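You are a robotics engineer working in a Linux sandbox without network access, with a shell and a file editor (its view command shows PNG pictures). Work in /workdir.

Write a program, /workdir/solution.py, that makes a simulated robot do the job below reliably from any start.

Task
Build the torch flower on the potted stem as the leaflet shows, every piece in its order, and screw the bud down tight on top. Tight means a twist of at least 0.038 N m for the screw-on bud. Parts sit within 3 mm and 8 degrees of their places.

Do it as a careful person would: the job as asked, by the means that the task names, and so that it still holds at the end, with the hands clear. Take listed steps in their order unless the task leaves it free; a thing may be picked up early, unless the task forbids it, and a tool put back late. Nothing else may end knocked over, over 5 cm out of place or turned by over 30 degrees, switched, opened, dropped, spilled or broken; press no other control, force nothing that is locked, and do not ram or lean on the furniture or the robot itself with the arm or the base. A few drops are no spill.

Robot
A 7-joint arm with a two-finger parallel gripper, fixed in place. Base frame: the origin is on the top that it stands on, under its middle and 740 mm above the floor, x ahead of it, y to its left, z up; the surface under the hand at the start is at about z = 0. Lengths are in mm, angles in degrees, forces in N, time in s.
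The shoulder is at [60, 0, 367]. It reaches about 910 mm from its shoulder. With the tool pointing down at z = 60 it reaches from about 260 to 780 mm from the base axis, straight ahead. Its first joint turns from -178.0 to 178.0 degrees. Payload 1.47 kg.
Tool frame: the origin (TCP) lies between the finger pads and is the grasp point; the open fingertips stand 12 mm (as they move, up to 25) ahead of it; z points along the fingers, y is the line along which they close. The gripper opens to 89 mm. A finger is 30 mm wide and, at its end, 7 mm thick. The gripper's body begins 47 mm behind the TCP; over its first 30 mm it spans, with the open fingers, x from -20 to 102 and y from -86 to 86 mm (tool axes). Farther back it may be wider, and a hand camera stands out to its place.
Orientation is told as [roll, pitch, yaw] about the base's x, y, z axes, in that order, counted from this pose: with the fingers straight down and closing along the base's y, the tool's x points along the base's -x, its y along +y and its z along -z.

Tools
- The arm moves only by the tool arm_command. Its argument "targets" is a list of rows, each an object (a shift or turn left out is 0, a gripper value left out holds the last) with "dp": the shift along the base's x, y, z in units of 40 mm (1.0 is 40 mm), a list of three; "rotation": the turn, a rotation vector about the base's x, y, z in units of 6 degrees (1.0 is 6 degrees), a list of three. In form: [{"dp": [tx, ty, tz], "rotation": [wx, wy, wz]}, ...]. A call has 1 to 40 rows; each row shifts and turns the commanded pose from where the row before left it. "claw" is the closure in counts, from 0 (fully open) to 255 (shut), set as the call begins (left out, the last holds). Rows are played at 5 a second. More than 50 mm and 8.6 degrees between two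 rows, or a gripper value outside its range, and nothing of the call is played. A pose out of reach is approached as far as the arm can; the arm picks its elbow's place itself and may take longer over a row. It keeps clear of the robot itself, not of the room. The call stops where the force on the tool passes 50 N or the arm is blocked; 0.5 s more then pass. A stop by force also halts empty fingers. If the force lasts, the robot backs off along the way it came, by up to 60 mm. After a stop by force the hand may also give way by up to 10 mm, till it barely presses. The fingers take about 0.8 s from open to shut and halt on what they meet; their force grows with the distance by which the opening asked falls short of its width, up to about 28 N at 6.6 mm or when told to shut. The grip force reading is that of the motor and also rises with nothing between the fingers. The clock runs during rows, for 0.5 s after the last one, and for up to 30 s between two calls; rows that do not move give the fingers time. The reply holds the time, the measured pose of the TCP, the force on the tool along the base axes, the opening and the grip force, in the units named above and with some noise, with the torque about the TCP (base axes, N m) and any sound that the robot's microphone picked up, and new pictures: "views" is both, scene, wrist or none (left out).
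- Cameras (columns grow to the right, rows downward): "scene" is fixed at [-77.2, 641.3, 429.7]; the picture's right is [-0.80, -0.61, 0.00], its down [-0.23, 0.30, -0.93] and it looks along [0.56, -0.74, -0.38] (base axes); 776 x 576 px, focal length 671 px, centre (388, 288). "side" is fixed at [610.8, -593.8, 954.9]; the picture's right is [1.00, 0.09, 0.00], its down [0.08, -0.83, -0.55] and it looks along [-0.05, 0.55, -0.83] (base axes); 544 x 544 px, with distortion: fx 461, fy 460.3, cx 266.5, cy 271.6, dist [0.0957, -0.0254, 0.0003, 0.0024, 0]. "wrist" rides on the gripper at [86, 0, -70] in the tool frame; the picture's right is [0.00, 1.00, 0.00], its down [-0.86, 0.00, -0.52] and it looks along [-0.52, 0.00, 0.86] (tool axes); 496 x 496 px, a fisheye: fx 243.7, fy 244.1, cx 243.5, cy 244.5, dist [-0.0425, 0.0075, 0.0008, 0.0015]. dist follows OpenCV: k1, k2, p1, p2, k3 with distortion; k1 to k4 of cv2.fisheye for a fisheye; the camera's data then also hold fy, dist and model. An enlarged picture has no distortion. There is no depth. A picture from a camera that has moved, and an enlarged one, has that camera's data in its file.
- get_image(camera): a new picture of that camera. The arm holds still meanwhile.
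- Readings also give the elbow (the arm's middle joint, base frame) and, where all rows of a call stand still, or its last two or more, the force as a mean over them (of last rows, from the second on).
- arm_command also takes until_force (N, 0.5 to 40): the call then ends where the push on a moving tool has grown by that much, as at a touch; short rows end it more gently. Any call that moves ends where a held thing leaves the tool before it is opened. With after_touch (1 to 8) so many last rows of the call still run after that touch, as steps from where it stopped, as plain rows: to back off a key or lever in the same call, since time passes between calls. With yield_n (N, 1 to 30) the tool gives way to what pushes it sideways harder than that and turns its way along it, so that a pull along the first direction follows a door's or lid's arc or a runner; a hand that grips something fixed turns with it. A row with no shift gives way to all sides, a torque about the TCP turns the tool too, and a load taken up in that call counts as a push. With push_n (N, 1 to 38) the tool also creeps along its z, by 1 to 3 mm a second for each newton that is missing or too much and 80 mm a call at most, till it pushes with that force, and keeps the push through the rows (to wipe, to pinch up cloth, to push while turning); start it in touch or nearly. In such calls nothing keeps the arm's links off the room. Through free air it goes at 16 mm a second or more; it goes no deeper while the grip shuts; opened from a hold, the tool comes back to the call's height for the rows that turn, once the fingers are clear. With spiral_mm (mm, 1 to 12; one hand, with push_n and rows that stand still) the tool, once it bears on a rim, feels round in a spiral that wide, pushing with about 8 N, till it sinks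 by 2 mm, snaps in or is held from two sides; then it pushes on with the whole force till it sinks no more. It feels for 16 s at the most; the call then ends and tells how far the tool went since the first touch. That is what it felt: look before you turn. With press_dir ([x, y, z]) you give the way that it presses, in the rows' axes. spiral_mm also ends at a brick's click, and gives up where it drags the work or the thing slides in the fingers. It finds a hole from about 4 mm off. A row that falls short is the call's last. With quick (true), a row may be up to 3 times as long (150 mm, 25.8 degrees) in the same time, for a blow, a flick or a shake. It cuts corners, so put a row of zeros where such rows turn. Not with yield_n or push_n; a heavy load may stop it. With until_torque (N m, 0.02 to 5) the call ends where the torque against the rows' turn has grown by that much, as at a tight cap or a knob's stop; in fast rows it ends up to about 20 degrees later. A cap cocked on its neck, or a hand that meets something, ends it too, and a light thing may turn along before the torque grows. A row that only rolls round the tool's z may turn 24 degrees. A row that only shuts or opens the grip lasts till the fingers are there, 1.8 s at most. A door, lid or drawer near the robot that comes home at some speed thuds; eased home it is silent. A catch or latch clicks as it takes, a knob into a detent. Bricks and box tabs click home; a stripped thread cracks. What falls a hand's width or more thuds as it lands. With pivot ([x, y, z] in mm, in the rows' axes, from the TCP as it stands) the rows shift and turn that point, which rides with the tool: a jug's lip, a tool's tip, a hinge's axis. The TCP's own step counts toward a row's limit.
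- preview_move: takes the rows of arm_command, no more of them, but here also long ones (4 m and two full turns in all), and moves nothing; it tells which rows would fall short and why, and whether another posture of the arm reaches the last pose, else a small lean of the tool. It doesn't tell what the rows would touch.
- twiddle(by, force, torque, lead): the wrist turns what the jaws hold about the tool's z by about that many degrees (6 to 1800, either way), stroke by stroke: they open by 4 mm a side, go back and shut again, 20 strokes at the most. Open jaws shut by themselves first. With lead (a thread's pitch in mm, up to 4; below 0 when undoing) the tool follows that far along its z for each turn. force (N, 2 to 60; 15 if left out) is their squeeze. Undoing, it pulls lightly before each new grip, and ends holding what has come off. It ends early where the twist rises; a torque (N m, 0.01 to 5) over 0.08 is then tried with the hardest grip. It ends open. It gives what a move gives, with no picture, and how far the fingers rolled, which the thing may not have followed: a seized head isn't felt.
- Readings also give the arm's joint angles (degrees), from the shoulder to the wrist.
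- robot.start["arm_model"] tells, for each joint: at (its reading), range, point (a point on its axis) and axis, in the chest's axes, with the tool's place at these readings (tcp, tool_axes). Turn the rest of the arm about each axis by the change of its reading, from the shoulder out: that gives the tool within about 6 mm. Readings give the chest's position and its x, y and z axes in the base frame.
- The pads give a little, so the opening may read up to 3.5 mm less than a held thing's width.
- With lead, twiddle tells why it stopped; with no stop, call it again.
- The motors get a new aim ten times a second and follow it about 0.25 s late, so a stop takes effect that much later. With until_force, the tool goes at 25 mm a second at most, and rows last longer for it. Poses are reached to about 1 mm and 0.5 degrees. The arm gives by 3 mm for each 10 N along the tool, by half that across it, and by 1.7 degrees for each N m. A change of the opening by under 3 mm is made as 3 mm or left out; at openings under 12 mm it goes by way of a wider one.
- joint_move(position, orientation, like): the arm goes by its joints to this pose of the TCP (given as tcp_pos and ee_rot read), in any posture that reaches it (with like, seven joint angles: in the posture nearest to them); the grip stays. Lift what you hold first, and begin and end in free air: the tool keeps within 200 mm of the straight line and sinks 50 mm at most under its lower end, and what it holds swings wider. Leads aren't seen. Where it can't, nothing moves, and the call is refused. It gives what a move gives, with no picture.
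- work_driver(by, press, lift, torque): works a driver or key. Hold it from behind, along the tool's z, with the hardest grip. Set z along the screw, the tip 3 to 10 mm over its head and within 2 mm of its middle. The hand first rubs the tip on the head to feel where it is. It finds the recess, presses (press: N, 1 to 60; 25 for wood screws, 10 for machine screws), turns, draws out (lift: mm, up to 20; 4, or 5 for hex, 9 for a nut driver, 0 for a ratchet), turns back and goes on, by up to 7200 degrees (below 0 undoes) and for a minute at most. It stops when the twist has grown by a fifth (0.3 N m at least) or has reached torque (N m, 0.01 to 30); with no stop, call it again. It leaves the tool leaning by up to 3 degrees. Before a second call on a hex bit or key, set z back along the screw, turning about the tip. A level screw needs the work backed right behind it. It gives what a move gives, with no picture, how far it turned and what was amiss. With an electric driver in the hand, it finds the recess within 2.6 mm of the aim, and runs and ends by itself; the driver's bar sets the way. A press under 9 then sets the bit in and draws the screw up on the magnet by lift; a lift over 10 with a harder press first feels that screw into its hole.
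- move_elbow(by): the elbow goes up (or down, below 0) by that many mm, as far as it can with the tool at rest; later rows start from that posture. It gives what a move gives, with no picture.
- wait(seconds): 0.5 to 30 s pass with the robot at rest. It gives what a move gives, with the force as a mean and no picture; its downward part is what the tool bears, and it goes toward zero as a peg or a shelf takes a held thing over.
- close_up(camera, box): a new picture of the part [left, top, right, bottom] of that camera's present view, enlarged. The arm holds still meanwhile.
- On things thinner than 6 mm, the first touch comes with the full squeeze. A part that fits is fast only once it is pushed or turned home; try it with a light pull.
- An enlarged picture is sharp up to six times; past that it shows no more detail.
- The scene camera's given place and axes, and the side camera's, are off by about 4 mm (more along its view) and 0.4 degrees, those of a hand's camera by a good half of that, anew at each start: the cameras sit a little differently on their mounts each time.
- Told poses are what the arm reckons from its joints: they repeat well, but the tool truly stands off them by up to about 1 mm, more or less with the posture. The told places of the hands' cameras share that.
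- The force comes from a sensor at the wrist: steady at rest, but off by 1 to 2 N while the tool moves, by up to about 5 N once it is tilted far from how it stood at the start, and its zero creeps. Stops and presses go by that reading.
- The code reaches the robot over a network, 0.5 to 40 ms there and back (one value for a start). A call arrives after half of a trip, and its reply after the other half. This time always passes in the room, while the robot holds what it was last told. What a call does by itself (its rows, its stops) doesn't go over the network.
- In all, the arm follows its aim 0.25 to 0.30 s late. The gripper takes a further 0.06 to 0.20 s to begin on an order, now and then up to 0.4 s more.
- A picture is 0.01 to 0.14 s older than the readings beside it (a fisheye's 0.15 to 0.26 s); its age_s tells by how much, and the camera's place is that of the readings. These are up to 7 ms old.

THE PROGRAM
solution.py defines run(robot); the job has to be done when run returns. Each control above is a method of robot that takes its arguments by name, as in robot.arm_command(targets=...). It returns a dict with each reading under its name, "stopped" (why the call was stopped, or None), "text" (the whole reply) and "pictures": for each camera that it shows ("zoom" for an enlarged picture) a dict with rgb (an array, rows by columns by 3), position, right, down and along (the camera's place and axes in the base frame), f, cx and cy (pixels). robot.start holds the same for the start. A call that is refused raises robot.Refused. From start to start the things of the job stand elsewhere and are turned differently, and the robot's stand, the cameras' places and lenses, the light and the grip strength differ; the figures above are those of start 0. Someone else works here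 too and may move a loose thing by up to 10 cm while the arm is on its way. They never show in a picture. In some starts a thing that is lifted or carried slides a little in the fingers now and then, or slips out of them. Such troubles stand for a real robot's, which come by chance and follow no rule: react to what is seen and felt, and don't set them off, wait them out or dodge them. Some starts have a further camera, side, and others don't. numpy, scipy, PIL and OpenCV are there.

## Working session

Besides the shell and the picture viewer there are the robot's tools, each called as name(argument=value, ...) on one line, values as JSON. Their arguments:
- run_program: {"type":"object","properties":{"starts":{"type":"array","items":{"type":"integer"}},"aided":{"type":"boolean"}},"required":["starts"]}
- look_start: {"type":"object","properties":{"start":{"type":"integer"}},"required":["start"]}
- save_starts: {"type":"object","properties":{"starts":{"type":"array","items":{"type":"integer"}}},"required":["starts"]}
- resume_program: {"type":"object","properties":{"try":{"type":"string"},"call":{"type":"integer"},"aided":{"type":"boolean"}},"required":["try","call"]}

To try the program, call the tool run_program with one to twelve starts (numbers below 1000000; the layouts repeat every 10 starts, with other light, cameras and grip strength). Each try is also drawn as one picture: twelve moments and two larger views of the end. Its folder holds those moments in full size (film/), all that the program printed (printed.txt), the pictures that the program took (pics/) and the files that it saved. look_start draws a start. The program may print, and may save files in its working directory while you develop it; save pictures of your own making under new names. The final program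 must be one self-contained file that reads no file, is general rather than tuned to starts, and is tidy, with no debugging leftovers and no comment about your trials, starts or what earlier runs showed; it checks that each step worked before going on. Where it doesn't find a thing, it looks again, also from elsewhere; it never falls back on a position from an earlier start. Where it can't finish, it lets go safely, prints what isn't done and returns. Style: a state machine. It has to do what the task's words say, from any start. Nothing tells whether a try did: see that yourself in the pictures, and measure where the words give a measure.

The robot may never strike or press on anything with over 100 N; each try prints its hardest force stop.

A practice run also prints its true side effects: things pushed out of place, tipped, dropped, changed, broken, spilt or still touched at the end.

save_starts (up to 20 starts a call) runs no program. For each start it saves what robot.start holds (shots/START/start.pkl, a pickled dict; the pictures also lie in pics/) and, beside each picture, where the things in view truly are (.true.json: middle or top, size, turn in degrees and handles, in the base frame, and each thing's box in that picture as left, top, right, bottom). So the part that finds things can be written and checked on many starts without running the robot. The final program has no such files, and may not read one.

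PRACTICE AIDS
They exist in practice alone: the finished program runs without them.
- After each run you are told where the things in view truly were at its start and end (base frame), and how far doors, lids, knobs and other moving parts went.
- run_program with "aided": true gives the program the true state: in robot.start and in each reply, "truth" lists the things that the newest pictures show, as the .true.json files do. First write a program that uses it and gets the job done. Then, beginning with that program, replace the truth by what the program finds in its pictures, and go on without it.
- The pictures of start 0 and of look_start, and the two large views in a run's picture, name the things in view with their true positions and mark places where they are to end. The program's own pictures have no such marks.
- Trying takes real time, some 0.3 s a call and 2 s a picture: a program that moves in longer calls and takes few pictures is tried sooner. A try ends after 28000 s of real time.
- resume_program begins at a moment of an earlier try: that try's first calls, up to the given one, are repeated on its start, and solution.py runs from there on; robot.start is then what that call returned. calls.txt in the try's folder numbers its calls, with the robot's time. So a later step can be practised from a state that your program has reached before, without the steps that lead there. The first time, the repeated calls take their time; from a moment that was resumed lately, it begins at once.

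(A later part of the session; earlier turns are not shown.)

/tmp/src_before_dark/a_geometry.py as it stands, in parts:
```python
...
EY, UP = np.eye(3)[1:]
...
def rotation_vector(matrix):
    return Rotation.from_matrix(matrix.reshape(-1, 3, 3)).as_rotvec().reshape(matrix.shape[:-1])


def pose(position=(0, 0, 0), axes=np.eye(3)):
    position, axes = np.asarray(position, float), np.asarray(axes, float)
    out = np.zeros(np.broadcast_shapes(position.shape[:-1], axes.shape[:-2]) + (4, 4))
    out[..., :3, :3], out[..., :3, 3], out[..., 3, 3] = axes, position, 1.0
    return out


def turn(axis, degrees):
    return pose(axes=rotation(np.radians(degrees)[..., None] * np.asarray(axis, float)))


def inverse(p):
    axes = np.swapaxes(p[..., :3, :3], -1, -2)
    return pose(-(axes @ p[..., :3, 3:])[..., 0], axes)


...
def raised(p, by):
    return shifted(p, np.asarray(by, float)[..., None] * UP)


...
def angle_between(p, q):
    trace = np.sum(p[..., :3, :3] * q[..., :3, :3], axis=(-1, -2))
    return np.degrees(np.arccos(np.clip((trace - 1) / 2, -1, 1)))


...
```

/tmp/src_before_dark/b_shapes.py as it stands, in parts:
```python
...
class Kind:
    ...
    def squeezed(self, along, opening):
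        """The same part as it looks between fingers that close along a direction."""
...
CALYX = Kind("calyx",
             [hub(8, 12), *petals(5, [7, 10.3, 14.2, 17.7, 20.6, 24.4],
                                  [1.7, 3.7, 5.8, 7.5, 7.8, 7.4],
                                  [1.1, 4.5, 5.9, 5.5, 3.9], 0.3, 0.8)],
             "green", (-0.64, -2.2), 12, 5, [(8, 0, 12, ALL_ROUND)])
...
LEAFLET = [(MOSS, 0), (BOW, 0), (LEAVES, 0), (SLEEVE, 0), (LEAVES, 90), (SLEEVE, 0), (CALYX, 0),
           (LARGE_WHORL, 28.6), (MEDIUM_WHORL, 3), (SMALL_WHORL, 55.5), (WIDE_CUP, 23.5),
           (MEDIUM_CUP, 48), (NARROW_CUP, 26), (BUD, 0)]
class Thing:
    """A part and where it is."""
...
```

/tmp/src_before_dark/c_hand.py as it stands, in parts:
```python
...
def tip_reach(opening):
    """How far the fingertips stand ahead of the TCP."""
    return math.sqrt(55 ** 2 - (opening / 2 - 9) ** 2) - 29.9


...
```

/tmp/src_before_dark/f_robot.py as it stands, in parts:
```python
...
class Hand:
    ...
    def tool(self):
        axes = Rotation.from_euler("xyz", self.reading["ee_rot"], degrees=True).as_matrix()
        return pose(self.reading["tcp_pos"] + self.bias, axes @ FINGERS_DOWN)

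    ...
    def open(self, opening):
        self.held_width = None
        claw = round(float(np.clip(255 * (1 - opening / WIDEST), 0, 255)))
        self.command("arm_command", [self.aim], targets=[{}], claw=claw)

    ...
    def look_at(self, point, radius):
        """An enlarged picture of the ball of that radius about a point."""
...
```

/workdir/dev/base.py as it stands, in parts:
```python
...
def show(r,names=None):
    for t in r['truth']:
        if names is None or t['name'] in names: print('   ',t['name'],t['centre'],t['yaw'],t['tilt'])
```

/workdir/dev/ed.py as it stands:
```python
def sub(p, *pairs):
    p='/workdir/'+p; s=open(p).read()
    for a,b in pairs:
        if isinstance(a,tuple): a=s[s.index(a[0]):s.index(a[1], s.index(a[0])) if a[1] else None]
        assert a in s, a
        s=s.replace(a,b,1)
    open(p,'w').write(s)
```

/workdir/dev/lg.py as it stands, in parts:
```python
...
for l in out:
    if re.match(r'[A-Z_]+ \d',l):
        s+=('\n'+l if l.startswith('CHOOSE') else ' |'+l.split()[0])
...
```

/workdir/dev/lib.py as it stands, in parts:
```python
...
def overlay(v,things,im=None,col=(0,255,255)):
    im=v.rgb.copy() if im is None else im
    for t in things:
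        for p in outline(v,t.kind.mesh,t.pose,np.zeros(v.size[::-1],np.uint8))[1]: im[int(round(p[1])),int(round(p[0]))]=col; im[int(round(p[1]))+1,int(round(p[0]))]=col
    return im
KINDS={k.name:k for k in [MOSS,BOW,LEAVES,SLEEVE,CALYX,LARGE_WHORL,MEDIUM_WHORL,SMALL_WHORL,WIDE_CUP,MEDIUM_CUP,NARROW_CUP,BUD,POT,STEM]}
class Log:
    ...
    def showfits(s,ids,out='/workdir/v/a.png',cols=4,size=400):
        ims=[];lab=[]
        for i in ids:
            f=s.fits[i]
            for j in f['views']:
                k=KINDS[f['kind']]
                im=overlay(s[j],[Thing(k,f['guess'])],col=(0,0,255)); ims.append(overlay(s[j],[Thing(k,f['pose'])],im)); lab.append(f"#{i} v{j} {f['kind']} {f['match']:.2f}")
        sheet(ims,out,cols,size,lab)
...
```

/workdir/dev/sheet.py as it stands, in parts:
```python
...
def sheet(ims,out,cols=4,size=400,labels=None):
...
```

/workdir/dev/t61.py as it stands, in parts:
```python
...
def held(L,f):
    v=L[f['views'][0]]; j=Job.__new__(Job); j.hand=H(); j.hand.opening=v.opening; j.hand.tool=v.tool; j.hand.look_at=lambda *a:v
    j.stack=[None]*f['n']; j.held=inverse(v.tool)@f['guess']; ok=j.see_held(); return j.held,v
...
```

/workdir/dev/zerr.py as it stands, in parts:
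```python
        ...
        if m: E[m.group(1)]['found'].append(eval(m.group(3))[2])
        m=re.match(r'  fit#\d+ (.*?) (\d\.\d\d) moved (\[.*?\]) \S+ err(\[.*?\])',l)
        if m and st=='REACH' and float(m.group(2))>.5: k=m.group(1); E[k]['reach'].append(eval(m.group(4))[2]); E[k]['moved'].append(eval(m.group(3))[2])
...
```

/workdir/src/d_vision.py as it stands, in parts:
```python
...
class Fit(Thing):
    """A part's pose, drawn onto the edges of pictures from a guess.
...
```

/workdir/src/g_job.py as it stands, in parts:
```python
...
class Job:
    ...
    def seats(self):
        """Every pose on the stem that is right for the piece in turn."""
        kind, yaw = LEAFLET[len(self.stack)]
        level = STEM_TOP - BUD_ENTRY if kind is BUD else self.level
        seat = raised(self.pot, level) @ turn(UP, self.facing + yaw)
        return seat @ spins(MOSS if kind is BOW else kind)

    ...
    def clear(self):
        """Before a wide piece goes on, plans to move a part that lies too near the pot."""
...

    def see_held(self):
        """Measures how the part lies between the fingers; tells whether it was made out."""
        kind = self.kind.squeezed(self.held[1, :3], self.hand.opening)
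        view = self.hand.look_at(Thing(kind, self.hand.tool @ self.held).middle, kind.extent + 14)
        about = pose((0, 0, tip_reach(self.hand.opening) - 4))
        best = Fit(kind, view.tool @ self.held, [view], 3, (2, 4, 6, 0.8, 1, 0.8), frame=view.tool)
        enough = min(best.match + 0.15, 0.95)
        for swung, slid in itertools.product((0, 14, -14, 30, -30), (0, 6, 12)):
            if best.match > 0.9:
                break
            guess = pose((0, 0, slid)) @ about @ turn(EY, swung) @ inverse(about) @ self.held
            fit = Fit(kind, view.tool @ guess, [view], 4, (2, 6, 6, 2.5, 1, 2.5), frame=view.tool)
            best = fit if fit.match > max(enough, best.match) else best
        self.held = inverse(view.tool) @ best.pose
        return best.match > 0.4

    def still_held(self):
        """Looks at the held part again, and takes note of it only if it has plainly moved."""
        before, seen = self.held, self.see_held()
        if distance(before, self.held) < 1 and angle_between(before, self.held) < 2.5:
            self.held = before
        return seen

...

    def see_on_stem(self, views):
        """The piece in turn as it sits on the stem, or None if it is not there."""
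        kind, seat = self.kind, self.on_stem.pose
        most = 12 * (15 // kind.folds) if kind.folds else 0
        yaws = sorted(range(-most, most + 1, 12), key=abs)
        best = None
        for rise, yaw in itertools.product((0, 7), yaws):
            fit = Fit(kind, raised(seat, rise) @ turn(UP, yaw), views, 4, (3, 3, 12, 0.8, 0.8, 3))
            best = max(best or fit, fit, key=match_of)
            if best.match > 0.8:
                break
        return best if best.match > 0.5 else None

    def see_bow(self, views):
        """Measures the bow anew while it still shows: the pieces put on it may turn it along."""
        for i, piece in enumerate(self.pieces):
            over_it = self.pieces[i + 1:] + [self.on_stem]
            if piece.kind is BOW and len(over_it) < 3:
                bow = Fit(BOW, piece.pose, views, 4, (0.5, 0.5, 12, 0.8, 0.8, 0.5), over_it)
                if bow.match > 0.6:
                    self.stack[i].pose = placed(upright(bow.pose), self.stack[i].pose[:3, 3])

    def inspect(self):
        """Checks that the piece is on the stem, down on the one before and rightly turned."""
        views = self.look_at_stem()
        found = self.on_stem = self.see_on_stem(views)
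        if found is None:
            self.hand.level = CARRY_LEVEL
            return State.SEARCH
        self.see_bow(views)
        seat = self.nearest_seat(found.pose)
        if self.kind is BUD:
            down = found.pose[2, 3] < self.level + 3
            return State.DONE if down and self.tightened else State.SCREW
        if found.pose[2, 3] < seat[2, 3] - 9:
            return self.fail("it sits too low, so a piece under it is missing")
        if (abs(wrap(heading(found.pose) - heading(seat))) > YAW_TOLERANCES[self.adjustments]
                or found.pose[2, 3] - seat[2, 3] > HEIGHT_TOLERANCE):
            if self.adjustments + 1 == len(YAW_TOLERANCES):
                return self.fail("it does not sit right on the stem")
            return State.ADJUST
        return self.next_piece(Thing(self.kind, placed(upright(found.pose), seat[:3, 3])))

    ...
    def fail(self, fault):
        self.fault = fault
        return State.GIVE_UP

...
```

```bash
cd /workdir && python dev/lg.py 048_start117 "CHOOSE 5" "CHOOSE 7" | grep -v "     off" | cut -c1-170 | head -90
```

```text
CHOOSE 5 stem sleeve
  plan cost 9.7 lean 30 wtilt 31 contact 6.5 drop 49 brush 0.0 width 13.7 pick [179.5,206.4,33.9] |REACH
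  fit#206 stem sleeve 0.96 moved [0.0,0.2,0.0] 1.7deg |PICK
   c310 418s arm_c {15,uf4.0} [187.1,204.6,47.1] F [-0.5,-1.3,0.9] T -0.15 w 22.3 ! row 9: force |SEARCH
  found stem sleeve 0.85 [180.4,205.8,6.6]  0.3s
CHOOSE 5 stem sleeve
  plan cost 12.6 lean -28 wtilt 28 contact 6.4 drop 52 brush 0.0 width 13.7 pick [176.6,208.0,30.5] |REACH
  fit#214 stem sleeve 0.41 moved [-1.8,0.7,0.3] 0.1deg |PICK |CARRY
  fit#215 stem sleeve 1.00 moved [-0.5,0.1,1.5] 1.7deg
  fit#216 stem 0.93 moved [-0.5,-0.4,0.1] 0.0deg |THREAD
   c344 461s arm_c {14,uf3.5} [498.7,-103.0,265.5] F [-1.2,-1.4,0.8] T -0.14 w 12.4 ! row 6: force
  fit#217 stem sleeve 0.98 moved [-0.0,-0.0,0.0] 0.2deg
  fit#218 stem sleeve 0.88 moved [0.3,-0.1,0.4] 2.3deg
CHOOSE 6 calyx
  plan cost 15.8 lean 10 wtilt 10 contact 3.1 drop 39 brush 0.4 width 16 pick [337.4,-2.0,52.4] |REACH
  fit#219 calyx 0.99 moved [1.9,-1.4,0.1] 0.5deg |PICK |CARRY
  fit#224 calyx 0.49 moved [2.5,2.6,1.8] 18.7deg
  fit#236 stem 0.92 moved [0.3,0.2,0.2] 0.0deg |THREAD
   c376 512s arm_c {14,uf3.5} [489.6,-120.9,264.2] F [-0.7,-0.5,0.3] T 0.0 w 15.5 ! row 5: force
  fit#244 calyx 0.68 moved [-0.1,0.3,-0.9] 8.8deg
   c380 515s arm_c {14,uf3.5} [489.6,-120.2,264.7] F [-0.9,-0.9,0.4] T 0.03 w 15.5 ! row 5: force
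  fit#260 calyx 0.67 moved [-0.1,0.3,-1.0] 9.2deg
   c384 520s arm_c {14,uf3.5} [488.1,-122.3,263.0] F [-0.8,-0.8,0.2] T 0.0 w 15.5 ! row 6: force
  fit#276 calyx 0.66 moved [-0.0,0.4,-1.0] 8.9deg
   c388 524s arm_c {14,uf3.5} [488.1,-121.6,263.5] F [-0.4,-0.9,0.5] T 0.02 w 15.5 ! row 6: force
  fit#292 calyx 0.69 moved [-0.1,0.3,-0.6] 7.1deg
   c392 527s arm_c {14,uf3.5} [488.5,-119.9,264.5] F [-0.2,-0.8,0.2] T 0.01 w 15.5 ! row 4: force
  fit#302 calyx 0.87 moved [-0.4,-1.1,-2.5] 6.7deg
   c396 531s arm_c {14,uf3.5} [487.5,-121.8,263.3] F [-0.2,-0.9,0.3] T 0.03 w 15.5 ! row 6: force
  fit#317 calyx 0.62 moved [-0.0,0.2,0.3] 2.7deg
   c400 535s arm_c {14,uf3.5} [488.1,-122.3,263.0] F [-0.3,-0.8,0.4] T 0.04 w 15.5 ! row 5: force
  fit#340 calyx 0.74 moved [-0.1,0.3,-0.6] 6.3deg
   c404 540s arm_c {14,uf3.5} [488.8,-120.8,257.4] F [0.9,0.0,0.7] T 0.02 w 15.5 ! row 9: force
  fit#351 calyx 0.77 moved [0.6,0.5,1.5] 4.3deg
   c408 545s arm_c {14,uf3.5} [484.9,-124.3,260.0] F [0.2,-0.3,-0.4] T 0.03 w 15.5 ! row 9: force
  fit#372 calyx 0.78 moved [-0.1,0.4,-0.4] 7.4deg
   c412 549s arm_c {14,uf3.5} [485.7,-125.9,258.4] F [0.1,-0.3,-0.1] T 0.04 w 15.2 ! row 9: force
  fit#388 calyx 0.65 moved [-0.1,0.4,-0.3] 7.0deg
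   c416 554s arm_c {14,uf3.5} [486.3,-125.4,256.1] F [0.5,0.0,1.2] T 0.04 w 15.2 ! row 10: force
  fit#411 calyx 0.93 moved [-1.6,-1.6,0.4] 26.1deg
   c420 560s arm_c {14,uf3.5} [501.0,-112.7,271.6] F [-0.4,-0.1,1.0] T 0.0 w 15.2 ! row 6: force
  fit#412 calyx 0.98 moved [-0.0,-0.0,0.1] 0.7deg
   c424 563s arm_c {14,uf3.5} [500.4,-113.6,271.6] F [-0.1,0.0,1.0] T -0.01 w 15.2 ! row 6: force
  fit#413 calyx 0.97 moved [-0.1,-0.1,0.1] 0.7deg
   c428 567s arm_c {14,uf3.5} [500.3,-113.2,271.6] F [0.2,0.0,1.5] T -0.02 w 15.2 ! row 6: force
  fit#414 calyx 0.95 moved [-0.1,-0.0,0.1] 0.7deg
   c432 571s arm_c {14,uf3.5} [500.6,-112.4,271.5] F [0.1,0.2,1.6] T -0.01 w 15.2 ! row 6: force
  fit#415 calyx 0.97 moved [-0.1,-0.0,0.1] 0.7deg
   c436 575s arm_c {14,uf3.5} [500.4,-112.5,271.4] F [-0.2,0.2,1.4] T 0.01 w 15.2 ! row 6: force
  fit#416 calyx 1.00 moved [-0.1,-0.0,0.1] 0.8deg |SET_DOWN |SURVEY
  fit#417 pot 0.85 moved [-0.9,-0.0,-0.0] 0.0deg
  found calyx 0.99 [346.0,-10.2,23.4]  0.9s
  lens [0.2,1.4,-0.0] [0.01,0.01] pot [503.1,-104.0]
CHOOSE 6 calyx
  plan cost 14.7 lean -28 wtilt 28 contact 2.7 drop 0 brush 1.0 width 16 pick [347.1,-13.1,52.7] |REACH
  fit#424 calyx 1.00 moved [-0.7,0.9,0.3] 0.2deg |PICK
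   c516 661s arm_c {15,uf4.0} [345.5,-11.8,53.4] F [-0.1,-1.1,0.1] T -0.07 w 24.8 ! row 15: force |CARRY
  fit#432 calyx 0.80 moved [-0.7,-0.8,-0.6] 21.3deg
  fit#441 stem 0.93 moved [-0.4,0.0,0.0] 0.0deg |THREAD
  fit#442 calyx 0.92 moved [0.1,-0.7,-0.3] 13.6deg |ADJUST
  fit#444 calyx 0.80 moved [0.2,-0.1,-0.4] 6.5deg
  plan cost 14.2 lean 38 wtilt 38 contact 2.2 drop 0 brush 1.0 width 16 pick [495.3,-107.6,157.4] |RELEASE |INSPECT
  fit#475 calyx 0.93 moved [0.2,-0.0,-0.4] 6.2deg |ADJUST
  fit#476 calyx 0.85 moved [-0.1,0.2,0.8] 3.9deg
  plan cost 14.3 lean -36 wtilt 36 contact 3.1 drop 0 brush 1.0 width 16 pick [501.7,-110.7,157.1] |RELEASE |INSPECT
  fit#508 calyx 0.91 moved [0.0,-0.4,-0.3] 2.4deg
```

```bash
cd /workdir && cat > /tmp/a.py <<'E'
exec(open('/workdir/dev/lib.py').read())
L=Log('048_start117')
g=L.fits[220]; v=L[g['views'][0]]; h0=inverse(v.tool)@g['guess']
for i in (224,411,416):
    f=L.fits[i]; h=inverse(L[f['views'][0]].tool)@f['pose']
    print(i,np.degrees(rotation_vector(h[:3,:3]@h0[:3,:3].T)),Thing(CALYX,h).middle-Thing(CALYX,h0).middle)
g=L.fits[425]; v=L[g['views'][0]]; h0=inverse(v.tool)@g['guess']
f=L.fits[432]; h=inverse(L[f['views'][0]].tool)@f['pose']
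print(np.degrees(rotation_vector(h[:3,:3]@h0[:3,:3].T)),Thing(CALYX,h).middle-Thing(CALYX,h0).middle)
ims=[overlay(L[L.fits[i]['views'][0]],[Thing(CALYX,L.fits[i]['pose'])],overlay(L[L.fits[i]['views'][0]],[Thing(CALYX,L.fits[i]['guess'])],col=(0,0,255))) for i in (220,224,411,432)]
L=Log('048_start115')
ims+=[overlay(L[L.fits[i]['views'][0]],[Thing(CALYX,L.fits[i]['pose'])],overlay(L[L.fits[i]['views'][0]],[Thing(CALYX,L.fits[i]['guess'])],col=(0,0,255))) for i in (233,248)]
sheet(ims,'/workdir/v/a.png',3,440,['220','224','411','432','115 233','115 248'])
E
python /tmp/a.py
```

```text
224 [ 0.5  32.67 -1.46] [-1.48 -0.51 -0.06]
411 [-1.37 -5.48 21.6 ] [-3.44  0.29 -0.92]
416 [-1.89 -5.75 21.33] [-3.37  0.35 -1.01]
[ 6.03 -3.19 17.33] [-2.04  0.99  3.34]
```

View /workdir/v/a.png

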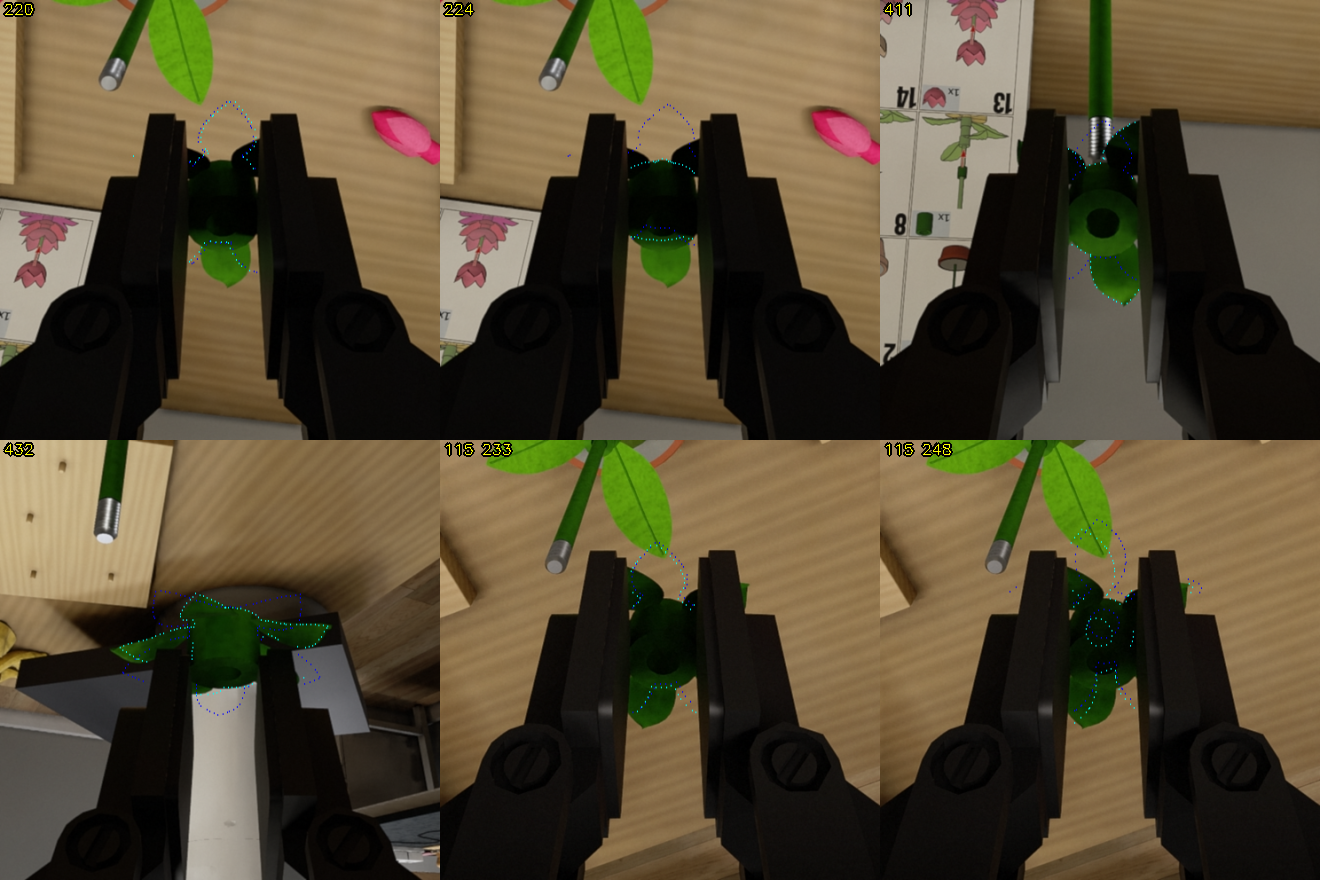

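```bash
cd /workdir && python - <<'E'
exec(open('/workdir/dev/ed.py').read())
sub('src/g_job.py',
(("    def see_held(self):","    def still_held(self):"),'''    def see_held(self):
        """Measures how the part lies between the fingers; tells whether it was made out.

        Where it does not lie as thought, it may have spun about its bore, swung or slid.
        """
        kind = self.kind.squeezed(self.held[1, :3], self.hand.opening)
        view = self.hand.look_at(Thing(kind, self.hand.tool @ self.held).middle, kind.extent + 14)
        best = Fit(kind, view.tool @ self.held, [view], 3, (2, 4, 6, 0.8, 1, 0.8), frame=view.tool)
        enough = min(best.match + 0.15, 0.95)
        about = pose((0, 0, tip_reach(self.hand.opening) - 4))
        others = [self.held @ turn(UP, spun) for spun in (15, -15, 30, -30) if kind.folds > 2]
        others += [raised(about @ turn(EY, swung), slid) @ inverse(about) @ self.held
                   for swung, slid in itertools.product((0, 14, -14, 30, -30), (0, 6, 12))]
        for guess in others:
            if best.match > 0.9:
                break
            fit = Fit(kind, view.tool @ guess, [view], 4, (2, 6, 6, 2.5, 1, 2.5), frame=view.tool)
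            best = fit if fit.match > max(enough, best.match) else best
        self.held = inverse(view.tool) @ best.pose
        return best.match > 0.4

'''))
E
grep -n "def raised" -A4 src/a_geometry.py
cat > dev/t64.py <<'E'
import sys
exec(open('/workdir/dev/lib.py').read())
class H: pass
_f=Fit.__init__; BEST=[0]
def fit(s,*a,**k):
    _f(s,*a,**k); BEST.append((s.match,s.pose))
Fit.__init__=fit
only=sys.argv[1].split(',')
for d in sorted(sum([glob.glob(f'/workdir/runs/{a}*/log.pkl') for a in sys.argv[2:]],[])):
    name=d.split('/')[-2]; L=Log(name); seen=set()
    for i,f in enumerate(L.fits):
        if f['state'] not in ('carry','adjust') or f['kind']=='stem' or f['views'][0] in seen: continue
        seen.add(f['views'][0])
        if only!=['all'] and str(f['n']) not in only: continue
        v=L[f['views'][0]]; j=Job.__new__(Job); j.hand=H(); j.hand.opening=v.opening; j.hand.tool=v.tool; j.hand.look_at=lambda *a:v
        j.stack=[None]*f['n']; j.held=inverse(v.tool)@f['guess']; BEST.clear(); j.see_held()
        m=min(BEST,key=lambda b:np.abs(b[1]-v.tool@j.held).sum())[0]
        own=[g for g in L.fits if g['views']==f['views']]; old=own[0]
        for g in own[1:]:
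            if g['match']>max(own[0]['match']+0.15,old['match']): old=g
        a=angle_between(old['pose'],v.tool@j.held)
        if (a>4 or m<0.75) and f['n']!=1: print(name,i,f['state'],f['kind'],f"old {old['match']:.2f} new {m:.2f} diff {a:.0f}deg, from guess {angle_between(f['guess'],v.tool@j.held):.0f}",flush=True)
        L.c.clear()
E
(python dev/t64.py all 030 031 033 034 035 040 041 > /tmp/o1 & python dev/t64.py all 042 043 044 046 048 > /tmp/o2; wait); cat /tmp/o1 /tmp/o2
```

```text
74:def raised(p, by):
75-    return shifted(p, np.asarray(by, float)[..., None] * UP)
76-
77-
78-def placed(p, position):
030_start69 239 carry narrow petal cup old 0.72 new 0.74 diff 1deg, from guess 3
031_start76 299 adjust calyx old 0.68 new 0.70 diff 0deg, from guess 2
031_start78 279 adjust leaf pair old 0.67 new 0.62 diff 0deg, from guess 1
033_start89 177 carry narrow petal cup old 0.57 new 0.58 diff 1deg, from guess 2
034_start81 230 adjust stem sleeve old 0.74 new 0.70 diff 31deg, from guess 3
034_start81 246 adjust stem sleeve old 0.70 new 0.73 diff 0deg, from guess 0
034_start83 200 adjust narrow petal cup old 0.72 new 0.75 diff 0deg, from guess 2
035_start91 210 adjust leaf pair old 0.67 new 0.68 diff 0deg, from guess 2
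035_start91 226 adjust leaf pair old 0.72 new 0.71 diff 0deg, from guess 0
041_start84 248 adjust leaf pair old 0.64 new 0.64 diff 0deg, from guess 1
041_start84 264 adjust leaf pair old 0.66 new 0.65 diff 0deg, from guess 0
042_start101 196 adjust leaf pair old 0.68 new 0.65 diff 0deg, from guess 1
042_start101 212 adjust leaf pair old 0.64 new 0.66 diff 0deg, from guess 1
042_start102 132 adjust leaf pair old 0.74 new 0.74 diff 0deg, from guess 6
042_start102 148 adjust leaf pair old 0.71 new 0.72 diff 0deg, from guess 1
043_start105 183 carry stem sleeve old 0.52 new 1.00 diff 5deg, from guess 1
044_start108 142 adjust leaf pair old 0.77 new 0.71 diff 0deg, from guess 8
044_start108 327 adjust narrow petal cup old 0.64 new 0.66 diff 0deg, from guess 2
044_start108 343 adjust narrow petal cup old 0.59 new 0.58 diff 0deg, from guess 1
044_start109 199 carry narrow petal cup old 0.70 new 0.68 diff 1deg, from guess 2
044_start111 185 adjust leaf pair old 0.63 new 0.66 diff 0deg, from guess 1
044_start111 201 adjust leaf pair old 0.65 new 0.64 diff 0deg, from guess 1
044_start111 250 adjust calyx old 0.73 new 0.73 diff 0deg, from guess 1
046_start113 301 carry stem sleeve old 0.85 new 1.00 diff 16deg, from guess 1
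046_start114 213 adjust leaf pair old 0.72 new 0.73 diff 0deg, from guess 10
048_start115 233 carry calyx old 0.34 new 1.00 diff 23deg, from guess 22
048_start117 220 carry calyx old 0.49 new 1.00 diff 40deg, from guess 30
048_start117 425 carry calyx old 0.68 new 0.98 diff 13deg, from guess 22
048_start118 267 carry narrow petal cup old 0.68 new 0.87 diff 6deg, from guess 11
```

```bash
cd /workdir && cat > dev/t65.py <<'E'
import sys,collections
exec(open('/workdir/dev/lib.py').read())
_f=Fit.__init__; BEST=[0]
def fit(s,*a,**k):
    _f(s,*a,**k); BEST.append(s)
Fit.__init__=fit
P=collections.defaultdict(list); N=collections.defaultdict(list)
for d in sorted(sum([glob.glob(f'/workdir/runs/{a}*/log.pkl') for a in sys.argv[1:]],[])):
    name=d.split('/')[-2]; L=Log(name); last={}
    for f in L.fits:
        if f['state']=='inspect' and f['kind']==LEAFLET[f['n']][0].name:
            if f['n'] not in last or last[f['n']]['views']!=f['views'] or f['match']>last[f['n']]['match']: last[f['n']]=f
    for n,f in last.items():
        P[n].append(round(float(f['match']),2))
        if n==13 or n+1 in (3,5): continue
        j=Job.__new__(Job); j.stack=[Thing(KINDS[a],b) for a,b in L.d['stack'][:n+1]]; j.pot=pose((*f['guess'][:2,3],0))
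        j.on_stem=Thing(j.kind,j.seats()[0]); BEST.clear(); j.see_on_stem([L[i] for i in f['views']]); b=max(BEST,key=match_of)
        N[n+1].append(f"{b.match:.2f}"+(f"({b.pose[2,3]-j.on_stem.pose[2,3]:.0f})" if b.match>0.45 else '')); L.c.clear()
for n in range(14): print(n,LEAFLET[n][0].name,'pos',min(P[n]),sorted(P[n])[len(P[n])//2],'neg',' '.join(sorted(N[n])[-5:]))
E
(timeout 570 python dev/t65.py 042 043_start104 043_start105 > /tmp/o3 & timeout 570 python dev/t65.py 048 044_start108 044_start109 > /tmp/o4; wait); cat /tmp/o3 /tmp/o4
```

```text
0 moss disc pos 0.94 0.96 neg 
1 ribbon bow pos 0.82 0.84 neg 0.07 0.07 0.07 0.07 0.08
2 leaf pair pos 0.93 0.95 neg 0.30 0.30 0.30 0.35 0.35
3 stem sleeve pos 0.69 0.75 neg 
4 leaf pair pos 0.92 0.93 neg 0.54(1) 0.59(9) 0.62(-18) 0.91(-27) 0.92(-26)
5 stem sleeve pos 0.78 0.83 neg 
6 calyx pos 0.9 0.92 neg 0.50(-3) 0.52(1) 0.54(0) 0.59(-4) 0.59(4)
7 large whorl pos 0.95 0.97 neg 0.08 0.08 0.09 0.09 0.09
8 medium whorl pos 0.95 0.99 neg 0.50(-7) 0.51(-7) 0.54(-7) 0.55(-6) 0.55(-7)
9 small whorl pos 0.94 0.96 neg 0.47(5) 0.49(-3) 0.49(-5) 0.51(-2) 0.54(-4)
10 wide petal cup pos 0.85 0.9 neg 0.49(-2) 0.49(-3) 0.49(-4) 0.51(-2) 0.52(-3)
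11 medium petal cup pos 0.91 0.93 neg 0.53(-6) 0.54(-5) 0.55(-5) 0.56(-4) 0.61(-5)
12 narrow petal cup pos 0.87 0.88 neg 0.10 0.11 0.11 0.11 0.12
13 screw-on bud pos 0.89 0.93 neg 0.08 0.09 0.10 0.10 0.12
0 moss disc pos 0.95 0.96 neg 
1 ribbon bow pos 0.81 0.84 neg 0.06 0.07 0.07 0.09 0.09
2 leaf pair pos 0.94 0.95 neg 0.30 0.34 0.34 0.38 0.39
3 stem sleeve pos 0.74 0.93 neg 
4 leaf pair pos 0.89 0.94 neg 0.45(-3) 0.47(-1) 0.51(-8) 0.58(-0) 0.68(-16)
5 stem sleeve pos 0.86 0.92 neg 
6 calyx pos 0.89 0.94 neg 0.39 0.41 0.48(3) 0.49(-2) 0.64(-4)
7 large whorl pos 0.95 0.96 neg 0.08 0.08 0.08 0.09 0.10
8 medium whorl pos 0.98 0.99 neg 0.51(-6) 0.52(-6) 0.53(-6) 0.53(-7) 0.56(-6)
9 small whorl pos 0.93 0.96 neg 0.47(-5) 0.48(-1) 0.48(-5) 0.59(-2) 0.59(-3)
10 wide petal cup pos 0.87 0.9 neg 0.46(-0) 0.48(-0) 0.54(-3) 0.60(-2) 0.61(-0)
11 medium petal cup pos 0.91 0.93 neg 0.58(-4) 0.58(-5) 0.61(-6) 0.65(-5) 0.69(-4)
12 narrow petal cup pos 0.85 0.88 neg 0.10 0.10 0.12 0.13 0.13
13 screw-on bud pos 0.89 0.95 neg 0.09 0.10 0.10 0.12 0.13
```

```bash
cd /workdir && python - <<'E'
exec(open('/workdir/dev/ed.py').read())
sub('src/g_job.py',
("""        if found.pose[2, 3] < seat[2, 3] - 9:
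            return self.fail("it sits too low, so a piece under it is missing")
""",""),
(("    def see_on_stem(self, views):","    def see_bow(self, views):"),'''    def see_on_stem(self, views):
        """The piece in turn as it sits on the stem, or None if only those under it show."""
        kind, seat = self.kind, self.on_stem.pose
        most = 12 * (15 // kind.folds) if kind.folds else 0
        yaws = sorted(range(-most, most + 1, 12), key=abs)
        best, enough = None, 0.74 if self.surveys < 4 else 0.6
        for rise, yaw in itertools.product((0, 7), yaws):
            fit = Fit(kind, raised(seat, rise) @ turn(UP, yaw), views, 4, (3, 3, 12, 0.8, 0.8, 3))
            if fit.match > enough and fit.pose[2, 3] > self.level - 9:
                best, enough = fit, fit.match
            if enough > 0.8:
                break
        return best

'''))
import re,glob,collections
P=collections.defaultdict(list)
for f in sorted(glob.glob('/workdir/runs/0[234]*/log.txt')):
    st=None; b=0
    for l in open(f):
        if re.match(r'[A-Z_]+ \d',l):
            if st is not None and b>0: P[st].append((b,f.split('/')[-2]))
            st=int(l.split()[1]) if l.startswith('INSPECT') else None; b=0; name=' '.join(l.split()[2:-2])
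        elif st is not None and l.startswith('  fit#'):
            m=re.match(r'  fit#\d+ (.*?) (\d\.\d\d) ',l)
            if m[1]==name: b=max(b,float(m[2]))
for n in sorted(P): print(n,len(P[n]),' '.join(f'{a}:{b[4:]}' for a,b in sorted(P[n])[:4]))
E
```

```text
0 47 0.94:start61 0.94:start102 0.95:start65 0.95:start60
1 46 0.78:start64 0.79:start76 0.8:start84 0.81:start108
2 53 0.92:start64 0.92:start69 0.92:start91 0.93:start40
3 51 0.68:start86 0.69:start102 0.7:start61 0.72:start107
4 51 0.89:start83 0.89:start101 0.89:start117 0.9:start63
5 47 0.65:start113 0.72:start64 0.75:start86 0.76:start85
6 69 0.56:start84 0.56:start84 0.57:start84 0.58:start84
7 43 0.94:start78 0.95:start63 0.95:start66 0.95:start86
8 44 0.95:start69 0.95:start89 0.95:start105 0.95:start110
9 46 0.91:start69 0.92:start106 0.93:start40 0.93:start66
10 45 0.81:start106 0.82:start42 0.82:start77 0.83:start82
11 51 0.27:start84 0.32:start87 0.88:start42 0.88:start60
12 58 0.81:start103 0.85:start66 0.85:start109 0.86:start87
13 90 0.08:start87 0.26:start84 0.87:start64 0.89:start100
```

```bash
cd /workdir && grep -l "calyx 0.5[678] moved" runs/0[34]*_start84/log.txt; grep -c "" runs/035_start84/log.txt; cat runs/035_start84/printed.txt | cut -c1-400; cat > /tmp/a.py <<'E'
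exec(open('/workdir/dev/lib.py').read())
L=Log('035_start84')
I=[i for i,f in enumerate(L.fits) if f['state']=='inspect' and 'calyx' in f['kind']]
best={}
for i in I:
    k=tuple(L.fits[i]['views'])
    if k not in best or L.fits[i]['match']>L.fits[best[k]]['match']: best[k]=i
print([(i,round(L.fits[i]['match'],2)) for i in best.values()])
L.showfits(list(best.values())[:1],cols=2,size=440)
E
python /tmp/a.py
```

```text
runs/040_start84/log.txt
989
0:survey choose reach pick carry thread release inspect; 12:choose reach pick carry thread release inspect adjust release inspect; 13:choose reach pick carry thread release inspect screw regrip stroke regrip stroke regrip stroke regrip stroke regrip stroke regrip stroke regrip stroke regrip stroke regrip stroke regrip stroke regrip tighten regrip tighten regrip tighten inspect finish
[(204, np.float64(0.93))]
```

View /workdir/v/a.png

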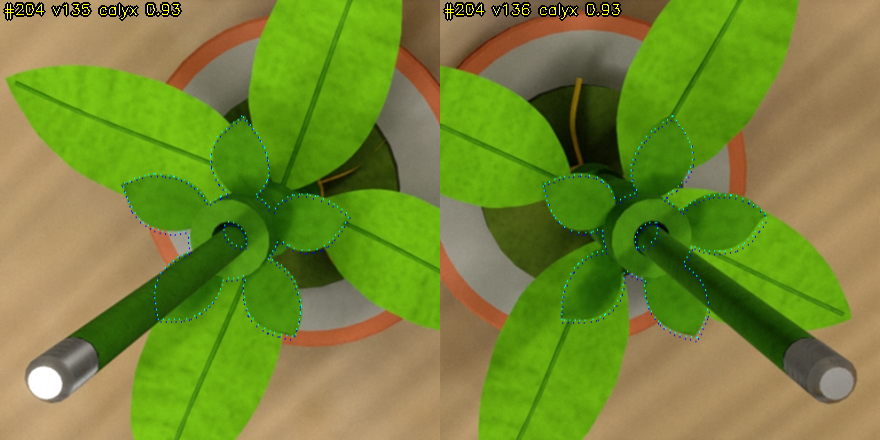

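```bash
cd /workdir && cat runs/040_start84/printed.txt | cut -c1-900; sed -i 's/035_start84/040_start84/' /tmp/a.py; python /tmp/a.py
```

```text
Not done: calyx, large whorl, medium whorl, small whorl, wide petal cup, medium petal cup, narrow petal cup, screw-on bud. Stopped at the calyx: it does not sit right on the stem.
0:survey choose reach pick carry thread release inspect; 3:choose reach pick search choose reach pick JUMP carry set_down survey choose reach pick carry thread release inspect; 6:choose JUMP reach pick carry thread release inspect adjust inspect adjust inspect adjust inspect adjust inspect give_up finish
[(233, np.float64(0.56)), (239, np.float64(0.56)), (253, np.float64(0.58)), (263, np.float64(0.59)), (274, np.float64(0.57))]
```

View /workdir/v/a.png

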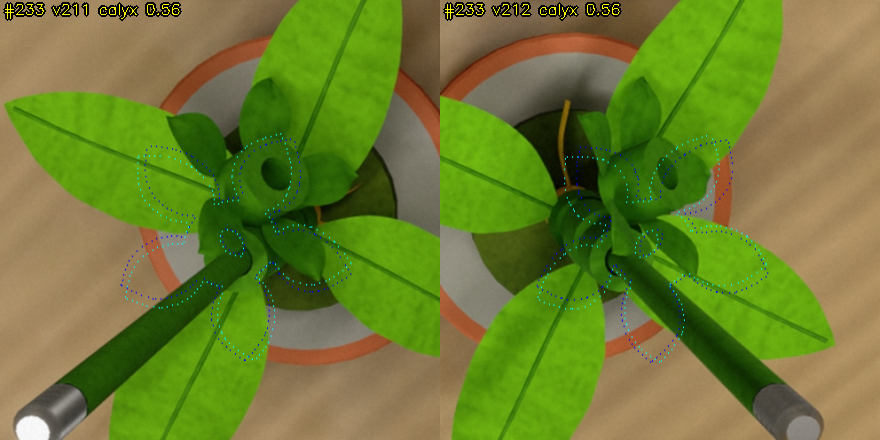

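```bash
cd /workdir && grep -B3 "EXC Slipped" runs/0[2-4]*/log.txt | grep -v "^--" | sed 's/runs\///; s/\/log.txt//' | sed -E 's/\[-?[0-9]+(, -?[0-9]+){6}\]//' | cut -c1-250 | head -60
```

```text
029_start65-   c330 421s arm_c {'targets': 7} [159.1, 374.4, 296.9] F [-0.1, -0.5, -0.5] T 0.05 w 16.1 
029_start65-   c331 425s joint {'position': [299.1, 370.2, 299.8], 'like': [56.0, 13.6, 1.6, 102.7, -0.9, 85.6, 0.4]} [299.0, 370.3, 299.9] F [-0.1, -0.1, -0.3] T -0.01 w 16.1 
029_start65-   c332 428s joint {'position': [457.8, 291.9, 296.3], 'like': [22.6, 24.3, 0.0, 92.7, 28.2, 89.6, -137.0]} [444.6, 299.5, 294.4] F [0.6, -1.5, -1.4] T -0.06 w 0.0  ! the held thing left the tool; the commanded pose is now the measured on
029_start65:  !EXC Slipped()
029_start65-CARRY 9 small whorl real 485s
029_start65-   c582 735s arm_c {'targets': 7} [738.6, 285.6, 295.1] F [0.0, -0.1, -1.7] T -0.01 w 16.1 
029_start65-   c583 736s joint {'position': [476.0, 219.2, 297.0], 'like': [28.3, 2.9, 0.5, 118.3, -2.7, 60.4, 13.1]} [707.6, 286.5, 310.6] F [-1.8, 0.4, 0.5] T 0.0 w 0.0  ! the held thing left the tool; the commanded pose is now the measured one hea
029_start65:  !EXC Slipped()
029_start66-   c424 541s arm_c {'targets': 4, 'until_force': 12} [421.0, -579.3, 68.6] F [0.4, -0.3, 0.1] T -0.03 w 15.0  hardest press of base, trunk or arm so far: 49 N
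029_start66-CARRY 8 medium whorl real 408s
029_start66-   c425 544s arm_c {'targets': 7} [421.0, -579.7, 297.9] F [0.1, -0.3, -0.1] T -0.02 w 0.0  ! stopped in row 7: the held thing left the tool; the commanded pose is now the measured one heard: thud hardest press of base, trunk or arm so fa
029_start66:  !EXC Slipped()
031_start78-   c511 711s arm_c {'targets': 5, 'until_force': 12} [578.2, 232.7, 69.3] F [-0.8, 0.0, -0.1] T -0.02 w 42.0 
031_start78-CARRY 11 medium petal cup real 489s
031_start78-   c512 713s arm_c {'targets': 7} [578.4, 233.1, 300.1] F [-0.8, -0.1, 0.1] T -0.01 w 37.6  ! stopped in row 7: the held thing left the tool; the commanded pose is now the measured one heard: thud stopped in row 7: the held thing left the
031_start78:  !EXC Slipped()
034_start82-   c390 546s arm_c {'targets': 5, 'until_force': 12} [581.1, 418.2, 66.7] F [-0.5, -1.2, -0.3] T -0.06 w 14.8 
034_start82-CARRY 8 medium whorl real 342s
034_start82-   c391 548s arm_c {'targets': 7} [581.7, 417.4, 297.5] F [-0.5, -1.3, 0.1] T -0.06 w 0.0  ! stopped in row 7: the held thing left the tool; the commanded pose is now the measured one heard: thud stopped in row 7: the held thing left the 
034_start82:  !EXC Slipped()
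035_start91-   c487 644s arm_c {'targets': 15, 'until_force': 4.0} [705.8, -112.1, 53.7] F [-0.5, -0.5, 0.7] T 0.06 w 24.9 
035_start91-   c488 646s arm_c {'targets': 1, 'claw': 255} [705.2, -111.9, 52.6] F [-1.0, -0.4, -0.1] T 0.07 w 15.9 
035_start91-   c489 647s arm_c {'targets': 5, 'until_force': 12} [704.4, -111.6, 66.4] F [-1.2, -0.4, -0.9] T 0.06 w 0.0  ! stopped in row 5: the held thing left the tool; the commanded pose is now the measured one stopped in row 5: the held thing le
035_start91:  !EXC Slipped()
039_start95-   c254 279s arm_c {'targets': 5, 'until_force': 12} [168.8, 365.9, 57.6] F [-0.2, -0.2, 0.5] T -0.05 w 46.8 
039_start95-SET_DOWN 6 calyx real 198s
039_start95-   c255 281s arm_c {'targets': 7} [168.8, 366.0, 265.0] F [-0.1, -0.2, 0.1] T -0.03 w 34.5  ! stopped in row 7: the held thing left the tool; the commanded pose is now the measured one heard: thud stopped in row 7: the held thing left the
039_start95:  !EXC Slipped()
039_start95-   c277 310s arm_c {'targets': 5, 'until_force': 12} [207.8, 280.2, 57.9] F [-0.3, -0.5, 0.0] T 0.05 w 46.8 
039_start95-SET_DOWN 6 calyx real 214s
039_start95-   c278 312s arm_c {'targets': 7} [207.2, 278.8, 247.6] F [-0.4, -0.3, 0.5] T 0.05 w 6.4  ! stopped in row 6: the held thing left the tool; the commanded pose is now the measured one heard: thud stopped in row 6: the held thing left the t
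039_start95:  !EXC Slipped()
039_start95-   c376 429s arm_c {'targets': 8} [470.2, 86.0, 285.9] F [0.0, -0.2, 0.5] T -0.02 w 60.5 
039_start95-   c377 433s joint {'position': [501.5, 136.7, 358.6], 'like': [28.7, 44.2, -0.0, 56.1, -23.0, 130.4, -28.0]} [501.9, 137.2, 358.8] F [0.3, -0.5, 0.1] T -0.1 w 60.5 
039_start95-   c378 435s arm_c {'targets': 9} [501.9, 136.4, 149.8] F [0.2, -0.1, 1.0] T -0.05 w 0.0  ! stopped in row 9: the held thing left the tool; the commanded pose is now the measured one heard: thud stopped in row 9: the held thing left the t
039_start95:  !EXC Slipped()
039_start95-   c470 550s arm_c {'targets': 15, 'until_force': 4.0} [387.2, 457.8, 24.6] F [-1.6, -0.8, 1.6] T 0.2 w 63.2 
039_start95-   c471 552s arm_c {'targets': 1, 'claw': 255} [387.0, 459.2, 26.6] F [-2.2, -0.3, 6.7] T 0.11 w 47.6 
039_start95-   c472 553s arm_c {'targets': 6, 'until_force': 12} [387.6, 458.2, 35.2] F [-0.8, -1.2, 0.5] T 0.15 w 0.0  ! stopped in row 4: the held thing left the tool; the commanded pose is now the measured one stopped in row 4: the held thing left
039_start95:  !EXC Slipped()
039_start95-   c528 628s joint {'position': [364.7, 358.1, 333.2], 'like': [55.9, 16.7, 0.7, 93.9, -13.5, 90.5, -95.7]} [364.9, 358.0, 334.1] F [0.1, -0.7, 0.3] T -0.04 w 50.4 
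039_start95-   c529 630s joint {'position': [315.0, 419.4, 350.4], 'like': [80.8, 5.7, 0.0, 118.5, -57.4, 75.2, -58.3]} [314.8, 419.7, 350.1] F [-0.5, -1.4, 0.5] T 0.16 w 50.4 
039_start95-   c530 632s arm_c {'targets': 9} [314.6, 419.9, 170.4] F [-0.7, -1.2, 0.6] T 0.15 w 6.8  ! stopped in row 8: the held thing left the tool; the commanded pose is now the measured one heard: thud stopped in row 8: the held thing left the t
039_start95:  !EXC Slipped()
039_start95-   c587 706s arm_c {'targets': 7} [734.3, 282.9, 288.1] F [-0.8, -1.2, 0.6] T 0.13 w 72.0 
039_start95-   !REFUSED joint_move {'position': [665.3, 85.9, 316.9], 'like': [26.2, 47.8, -0.0, 60.6, -48.2, 99.3, -59.6]} it found no way there; nothing moved
039_start95-   c588 711s arm_c {'targets': 27} [732.4, 111.4, 312.2] F [-0.6, -0.6, 0.5] T 0.07 w 37.6  ! stopped in row 20: the held thing left the tool; the commanded pose is now the measured one heard: thud stopped in row 20: the held thing left t
039_start95:  !EXC Slipped()
041_start84-   c646 783s arm_c {'targets': 5, 'until_force': 12} [731.3, 276.5, 68.7] F [0.5, -0.1, 0.1] T 0.04 w 14.7 
041_start84-CARRY 9 small whorl real 470s
041_start84-   c647 785s arm_c {'targets': 7} [730.8, 276.0, 293.7] F [0.4, -0.6, 0.2] T 0.06 w 0.0  ! stopped in row 7: the held thing left the tool; the commanded pose is now the measured one stopped in row 7: the held thing left the tool; the comm
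041_start84:  !EXC Slipped()
042_start101-   c440 571s arm_c {'targets': 5, 'until_force': 12} [707.5, -113.8, 68.6] F [-0.4, 0.2, 0.0] T 0.0 w 15.6 
042_start101-CARRY 8 medium whorl real 368s
042_start101-   c441 573s arm_c {'targets': 7} [707.3, -113.3, 297.9] F [-0.4, 0.0, 0.1] T 0.0 w 0.0  ! stopped in row 7: the held thing left the tool; the commanded pose is now the measured one heard: thud stopped in row 7: the held thing left the t
042_start101:  !EXC Slipped()
042_start102-   c152 155s arm_c {'targets': 5, 'until_force': 12} [6.2, 307.4, 60.8] F [0.2, -0.6, 0.4] T -0.06 w 14.0 
042_start102-CARRY 1 ribbon bow real 146s
042_start102-   c153 156s arm_c {'targets': 7} [6.2, 306.4, 164.5] F [0.2, -0.6, 0.2] T -0.05 w 0.0  ! stopped in row 4: the held thing left the tool; the commanded pose is now the measured one stopped in row 4: the held thing left the tool; the comm
042_start102:  !EXC Slipped()
```

```bash
cd /workdir && cat dev/tw.py | head -20; for r in 042_start100 042_start101 042_start102 042_start103 043_start104 043_start105 043_start106 043_start107 044_start108 044_start109 044_start110 044_start111 048_start115 048_start116 048_start117 048_start118; do echo -n "$r: "; awk '/^TIGHTEN/{t=1; printf "|"} /^(REGRIP|INSPECT)/{t=0} t&&/^   c/&&/targets.: [24]}/{for(i=1;i<=NF;i++) if($i=="T") printf " %s", $(i+1)} /^  turned/{if(t) printf " (%s z%s)", $2,$4}' runs/$r/log.txt; echo; done
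```

```text
import sys,re,glob,numpy as np,pickle
R=[]
for f in sorted(sum([glob.glob(f'/workdir/runs/{a}*/log.txt') for a in sys.argv[1:]],[])):
    st='';stop=None;S=[]
    for l in open(f):
        if l[0].isupper():
            st=l.split()[0]
            if st=='TIGHTEN' and stop is not None: S.append(dict(rem=rem,turned=turned,zero=zero,T=[],step=[]))
        if ' rel ' in l:
            w=l.split(); rel=float(w[-1]); turned=float(w[1]); zero=float(w[3]); stop=rel if stop is None else stop; rem=(rel-stop+20)%360-20
        m=re.search(r"'targets': ([24])\} .* T (\S+) w 2",l)
        if st=='TIGHTEN' and m and S: S[-1]['T'].append(float(m.group(2))-S[-1]['zero']); S[-1]['step'].append(int(m.group(1)))
    S=[s for s in S if s['turned']>2000]
    if S: R.append((f.split('/')[-2],S)); print(f.split('/')[-2][4:],' | '.join(f"r{s['rem']:.0f}: "+' '.join(f"{t*100:.0f}" for t in s['T']) for s in S))
pickle.dump(R,open('/tmp/tw.pkl','wb'))
042_start100: | 0.01 0.01 0.01 0.02 0.02 0.03 0.03 (2151 z0.003)| 0.0 0.02 0.06 0.04 0.04 0.02 0.07 (2171 z0.010)| 0.06 0.07 0.07 0.08 0.06 0.04 0.09 (2187 z0.010)| 0.03 0.15 0.12 0.01 (2187 z0.010)
042_start101: | -0.02 0.01 0.01 0.02 0.02 0.0 0.01 (2147 z-0.010)| 0.02 0.0 0.0 0.07 0.07 0.06 0.0 (2147 z-0.005)
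042_start102: | -0.02 -0.01 -0.01 0.01 0.03 0.02 0.04 (2153 z0.007)| 0.06 0.03 0.04 0.0 0.03 0.02 0.09 (2168 z-0.003)| 0.07 0.08 0.05 0.01 (2168 z-0.010)
042_start103: | 0.01 0.01 0.02 0.03 0.02 0.05 0.04 (2147 z0.000)| 0.03 0.03 0.04 0.04 0.07 0.04 0.26 0.0 (2147 z0.010)
043_start104: | 0.0 0.0 0.02 0.0 0.02 0.02 0.05 (2153 z0.007)| 0.04 0.06 0.04 0.05 0.06 0.04 0.09 (2169 z0.005)| 0.09 0.07 0.09 0.0 (2169 z0.010)
043_start105: | 0.02 0.03 0.03 0.03 0.05 0.05 0.05 (2149 z0.010)| 0.05 0.05 0.06 0.05 0.05 0.07 0.29 0.01 (2149 z0.010)
043_start106: | 0.01 0.0 0.01 0.02 0.05 0.02 0.03 (2149 z0.010)| 0.02 0.05 0.05 0.04 0.05 0.04 0.07 (2166 z0.010)| 0.04 0.08 0.07 0.08 0.01 (2166 z0.007)
043_start107: | 0.02 0.02 0.03 0.03 0.04 0.04 0.03 (2149 z0.007)| 0.07 0.04 0.07 0.09 0.06 0.05 0.12 0.01 (2149 z0.010)
044_start108: | 0.0 0.0 0.0 0.03 0.04 0.05 0.04 (2149 z0.007)| 0.05 0.05 0.01 0.02 0.03 0.05 0.07 (2165 z0.007)| 0.1 0.11 0.01 (2165 z0.007)
044_start109: | 0.01 -0.01 0.0 0.01 0.01 0.0 0.02 (2141 z-0.018)| 0.0 0.03 0.01 0.04 0.04 0.03 0.06 (2159 z-0.010)| 0.07 0.12 0.0 (2159 z-0.010)
044_start110: | 0.0 0.02 0.01 0.04 0.04 0.05 0.04 (2147 z0.010)| 0.05 0.04 0.05 0.04 0.07 0.06 0.07 (2163 z0.010)| 0.0 0.07 0.03 0.06 0.06 0.07 0.11 0.0 (2163 z0.010)
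044_start111: | 0.02 0.0 0.02 0.03 0.03 0.03 0.07 (2153 z0.018)| 0.06 0.08 -0.01 0.07 0.08 0.08 0.0 (2153 z0.010)
048_start115: | 0.02 0.01 0.02 0.02 0.03 0.04 0.04 (2153 z0.015)| 0.03 0.08 0.04 0.03 0.05 0.06 0.06 (2171 z0.013)| 0.06 0.09 0.06 0.09 0.15 0.02 (2171 z0.015)
048_start116: | -0.02 0.0 0.01 0.02 0.02 0.03 0.02 (2146 z-0.010)| 0.03 0.01 0.01 0.03 0.0 0.03 -0.01 (2162 z-0.010)| 0.08 0.05 0.02 0.0 0.08 0.09 0.0 (2162 z-0.010)
048_start117: | 0.0 0.01 0.02 0.03 0.03 0.01 0.05 (2147 z0.003)| 0.03 0.02 0.03 0.06 0.05 0.03 0.03 (2163 z-0.007)| 0.05 0.13 -0.01 (2163 z0.000)
048_start118: | -0.02 -0.01 -0.01 0.01 0.0 0.01 0.01 (2153 z-0.010)| 0.0 0.06 0.02 0.02 -0.04 0.04 0.0 (2171 z-0.010)| 0.0 0.06 0.07 0.06 -0.01 (2171 z-0.007)
```

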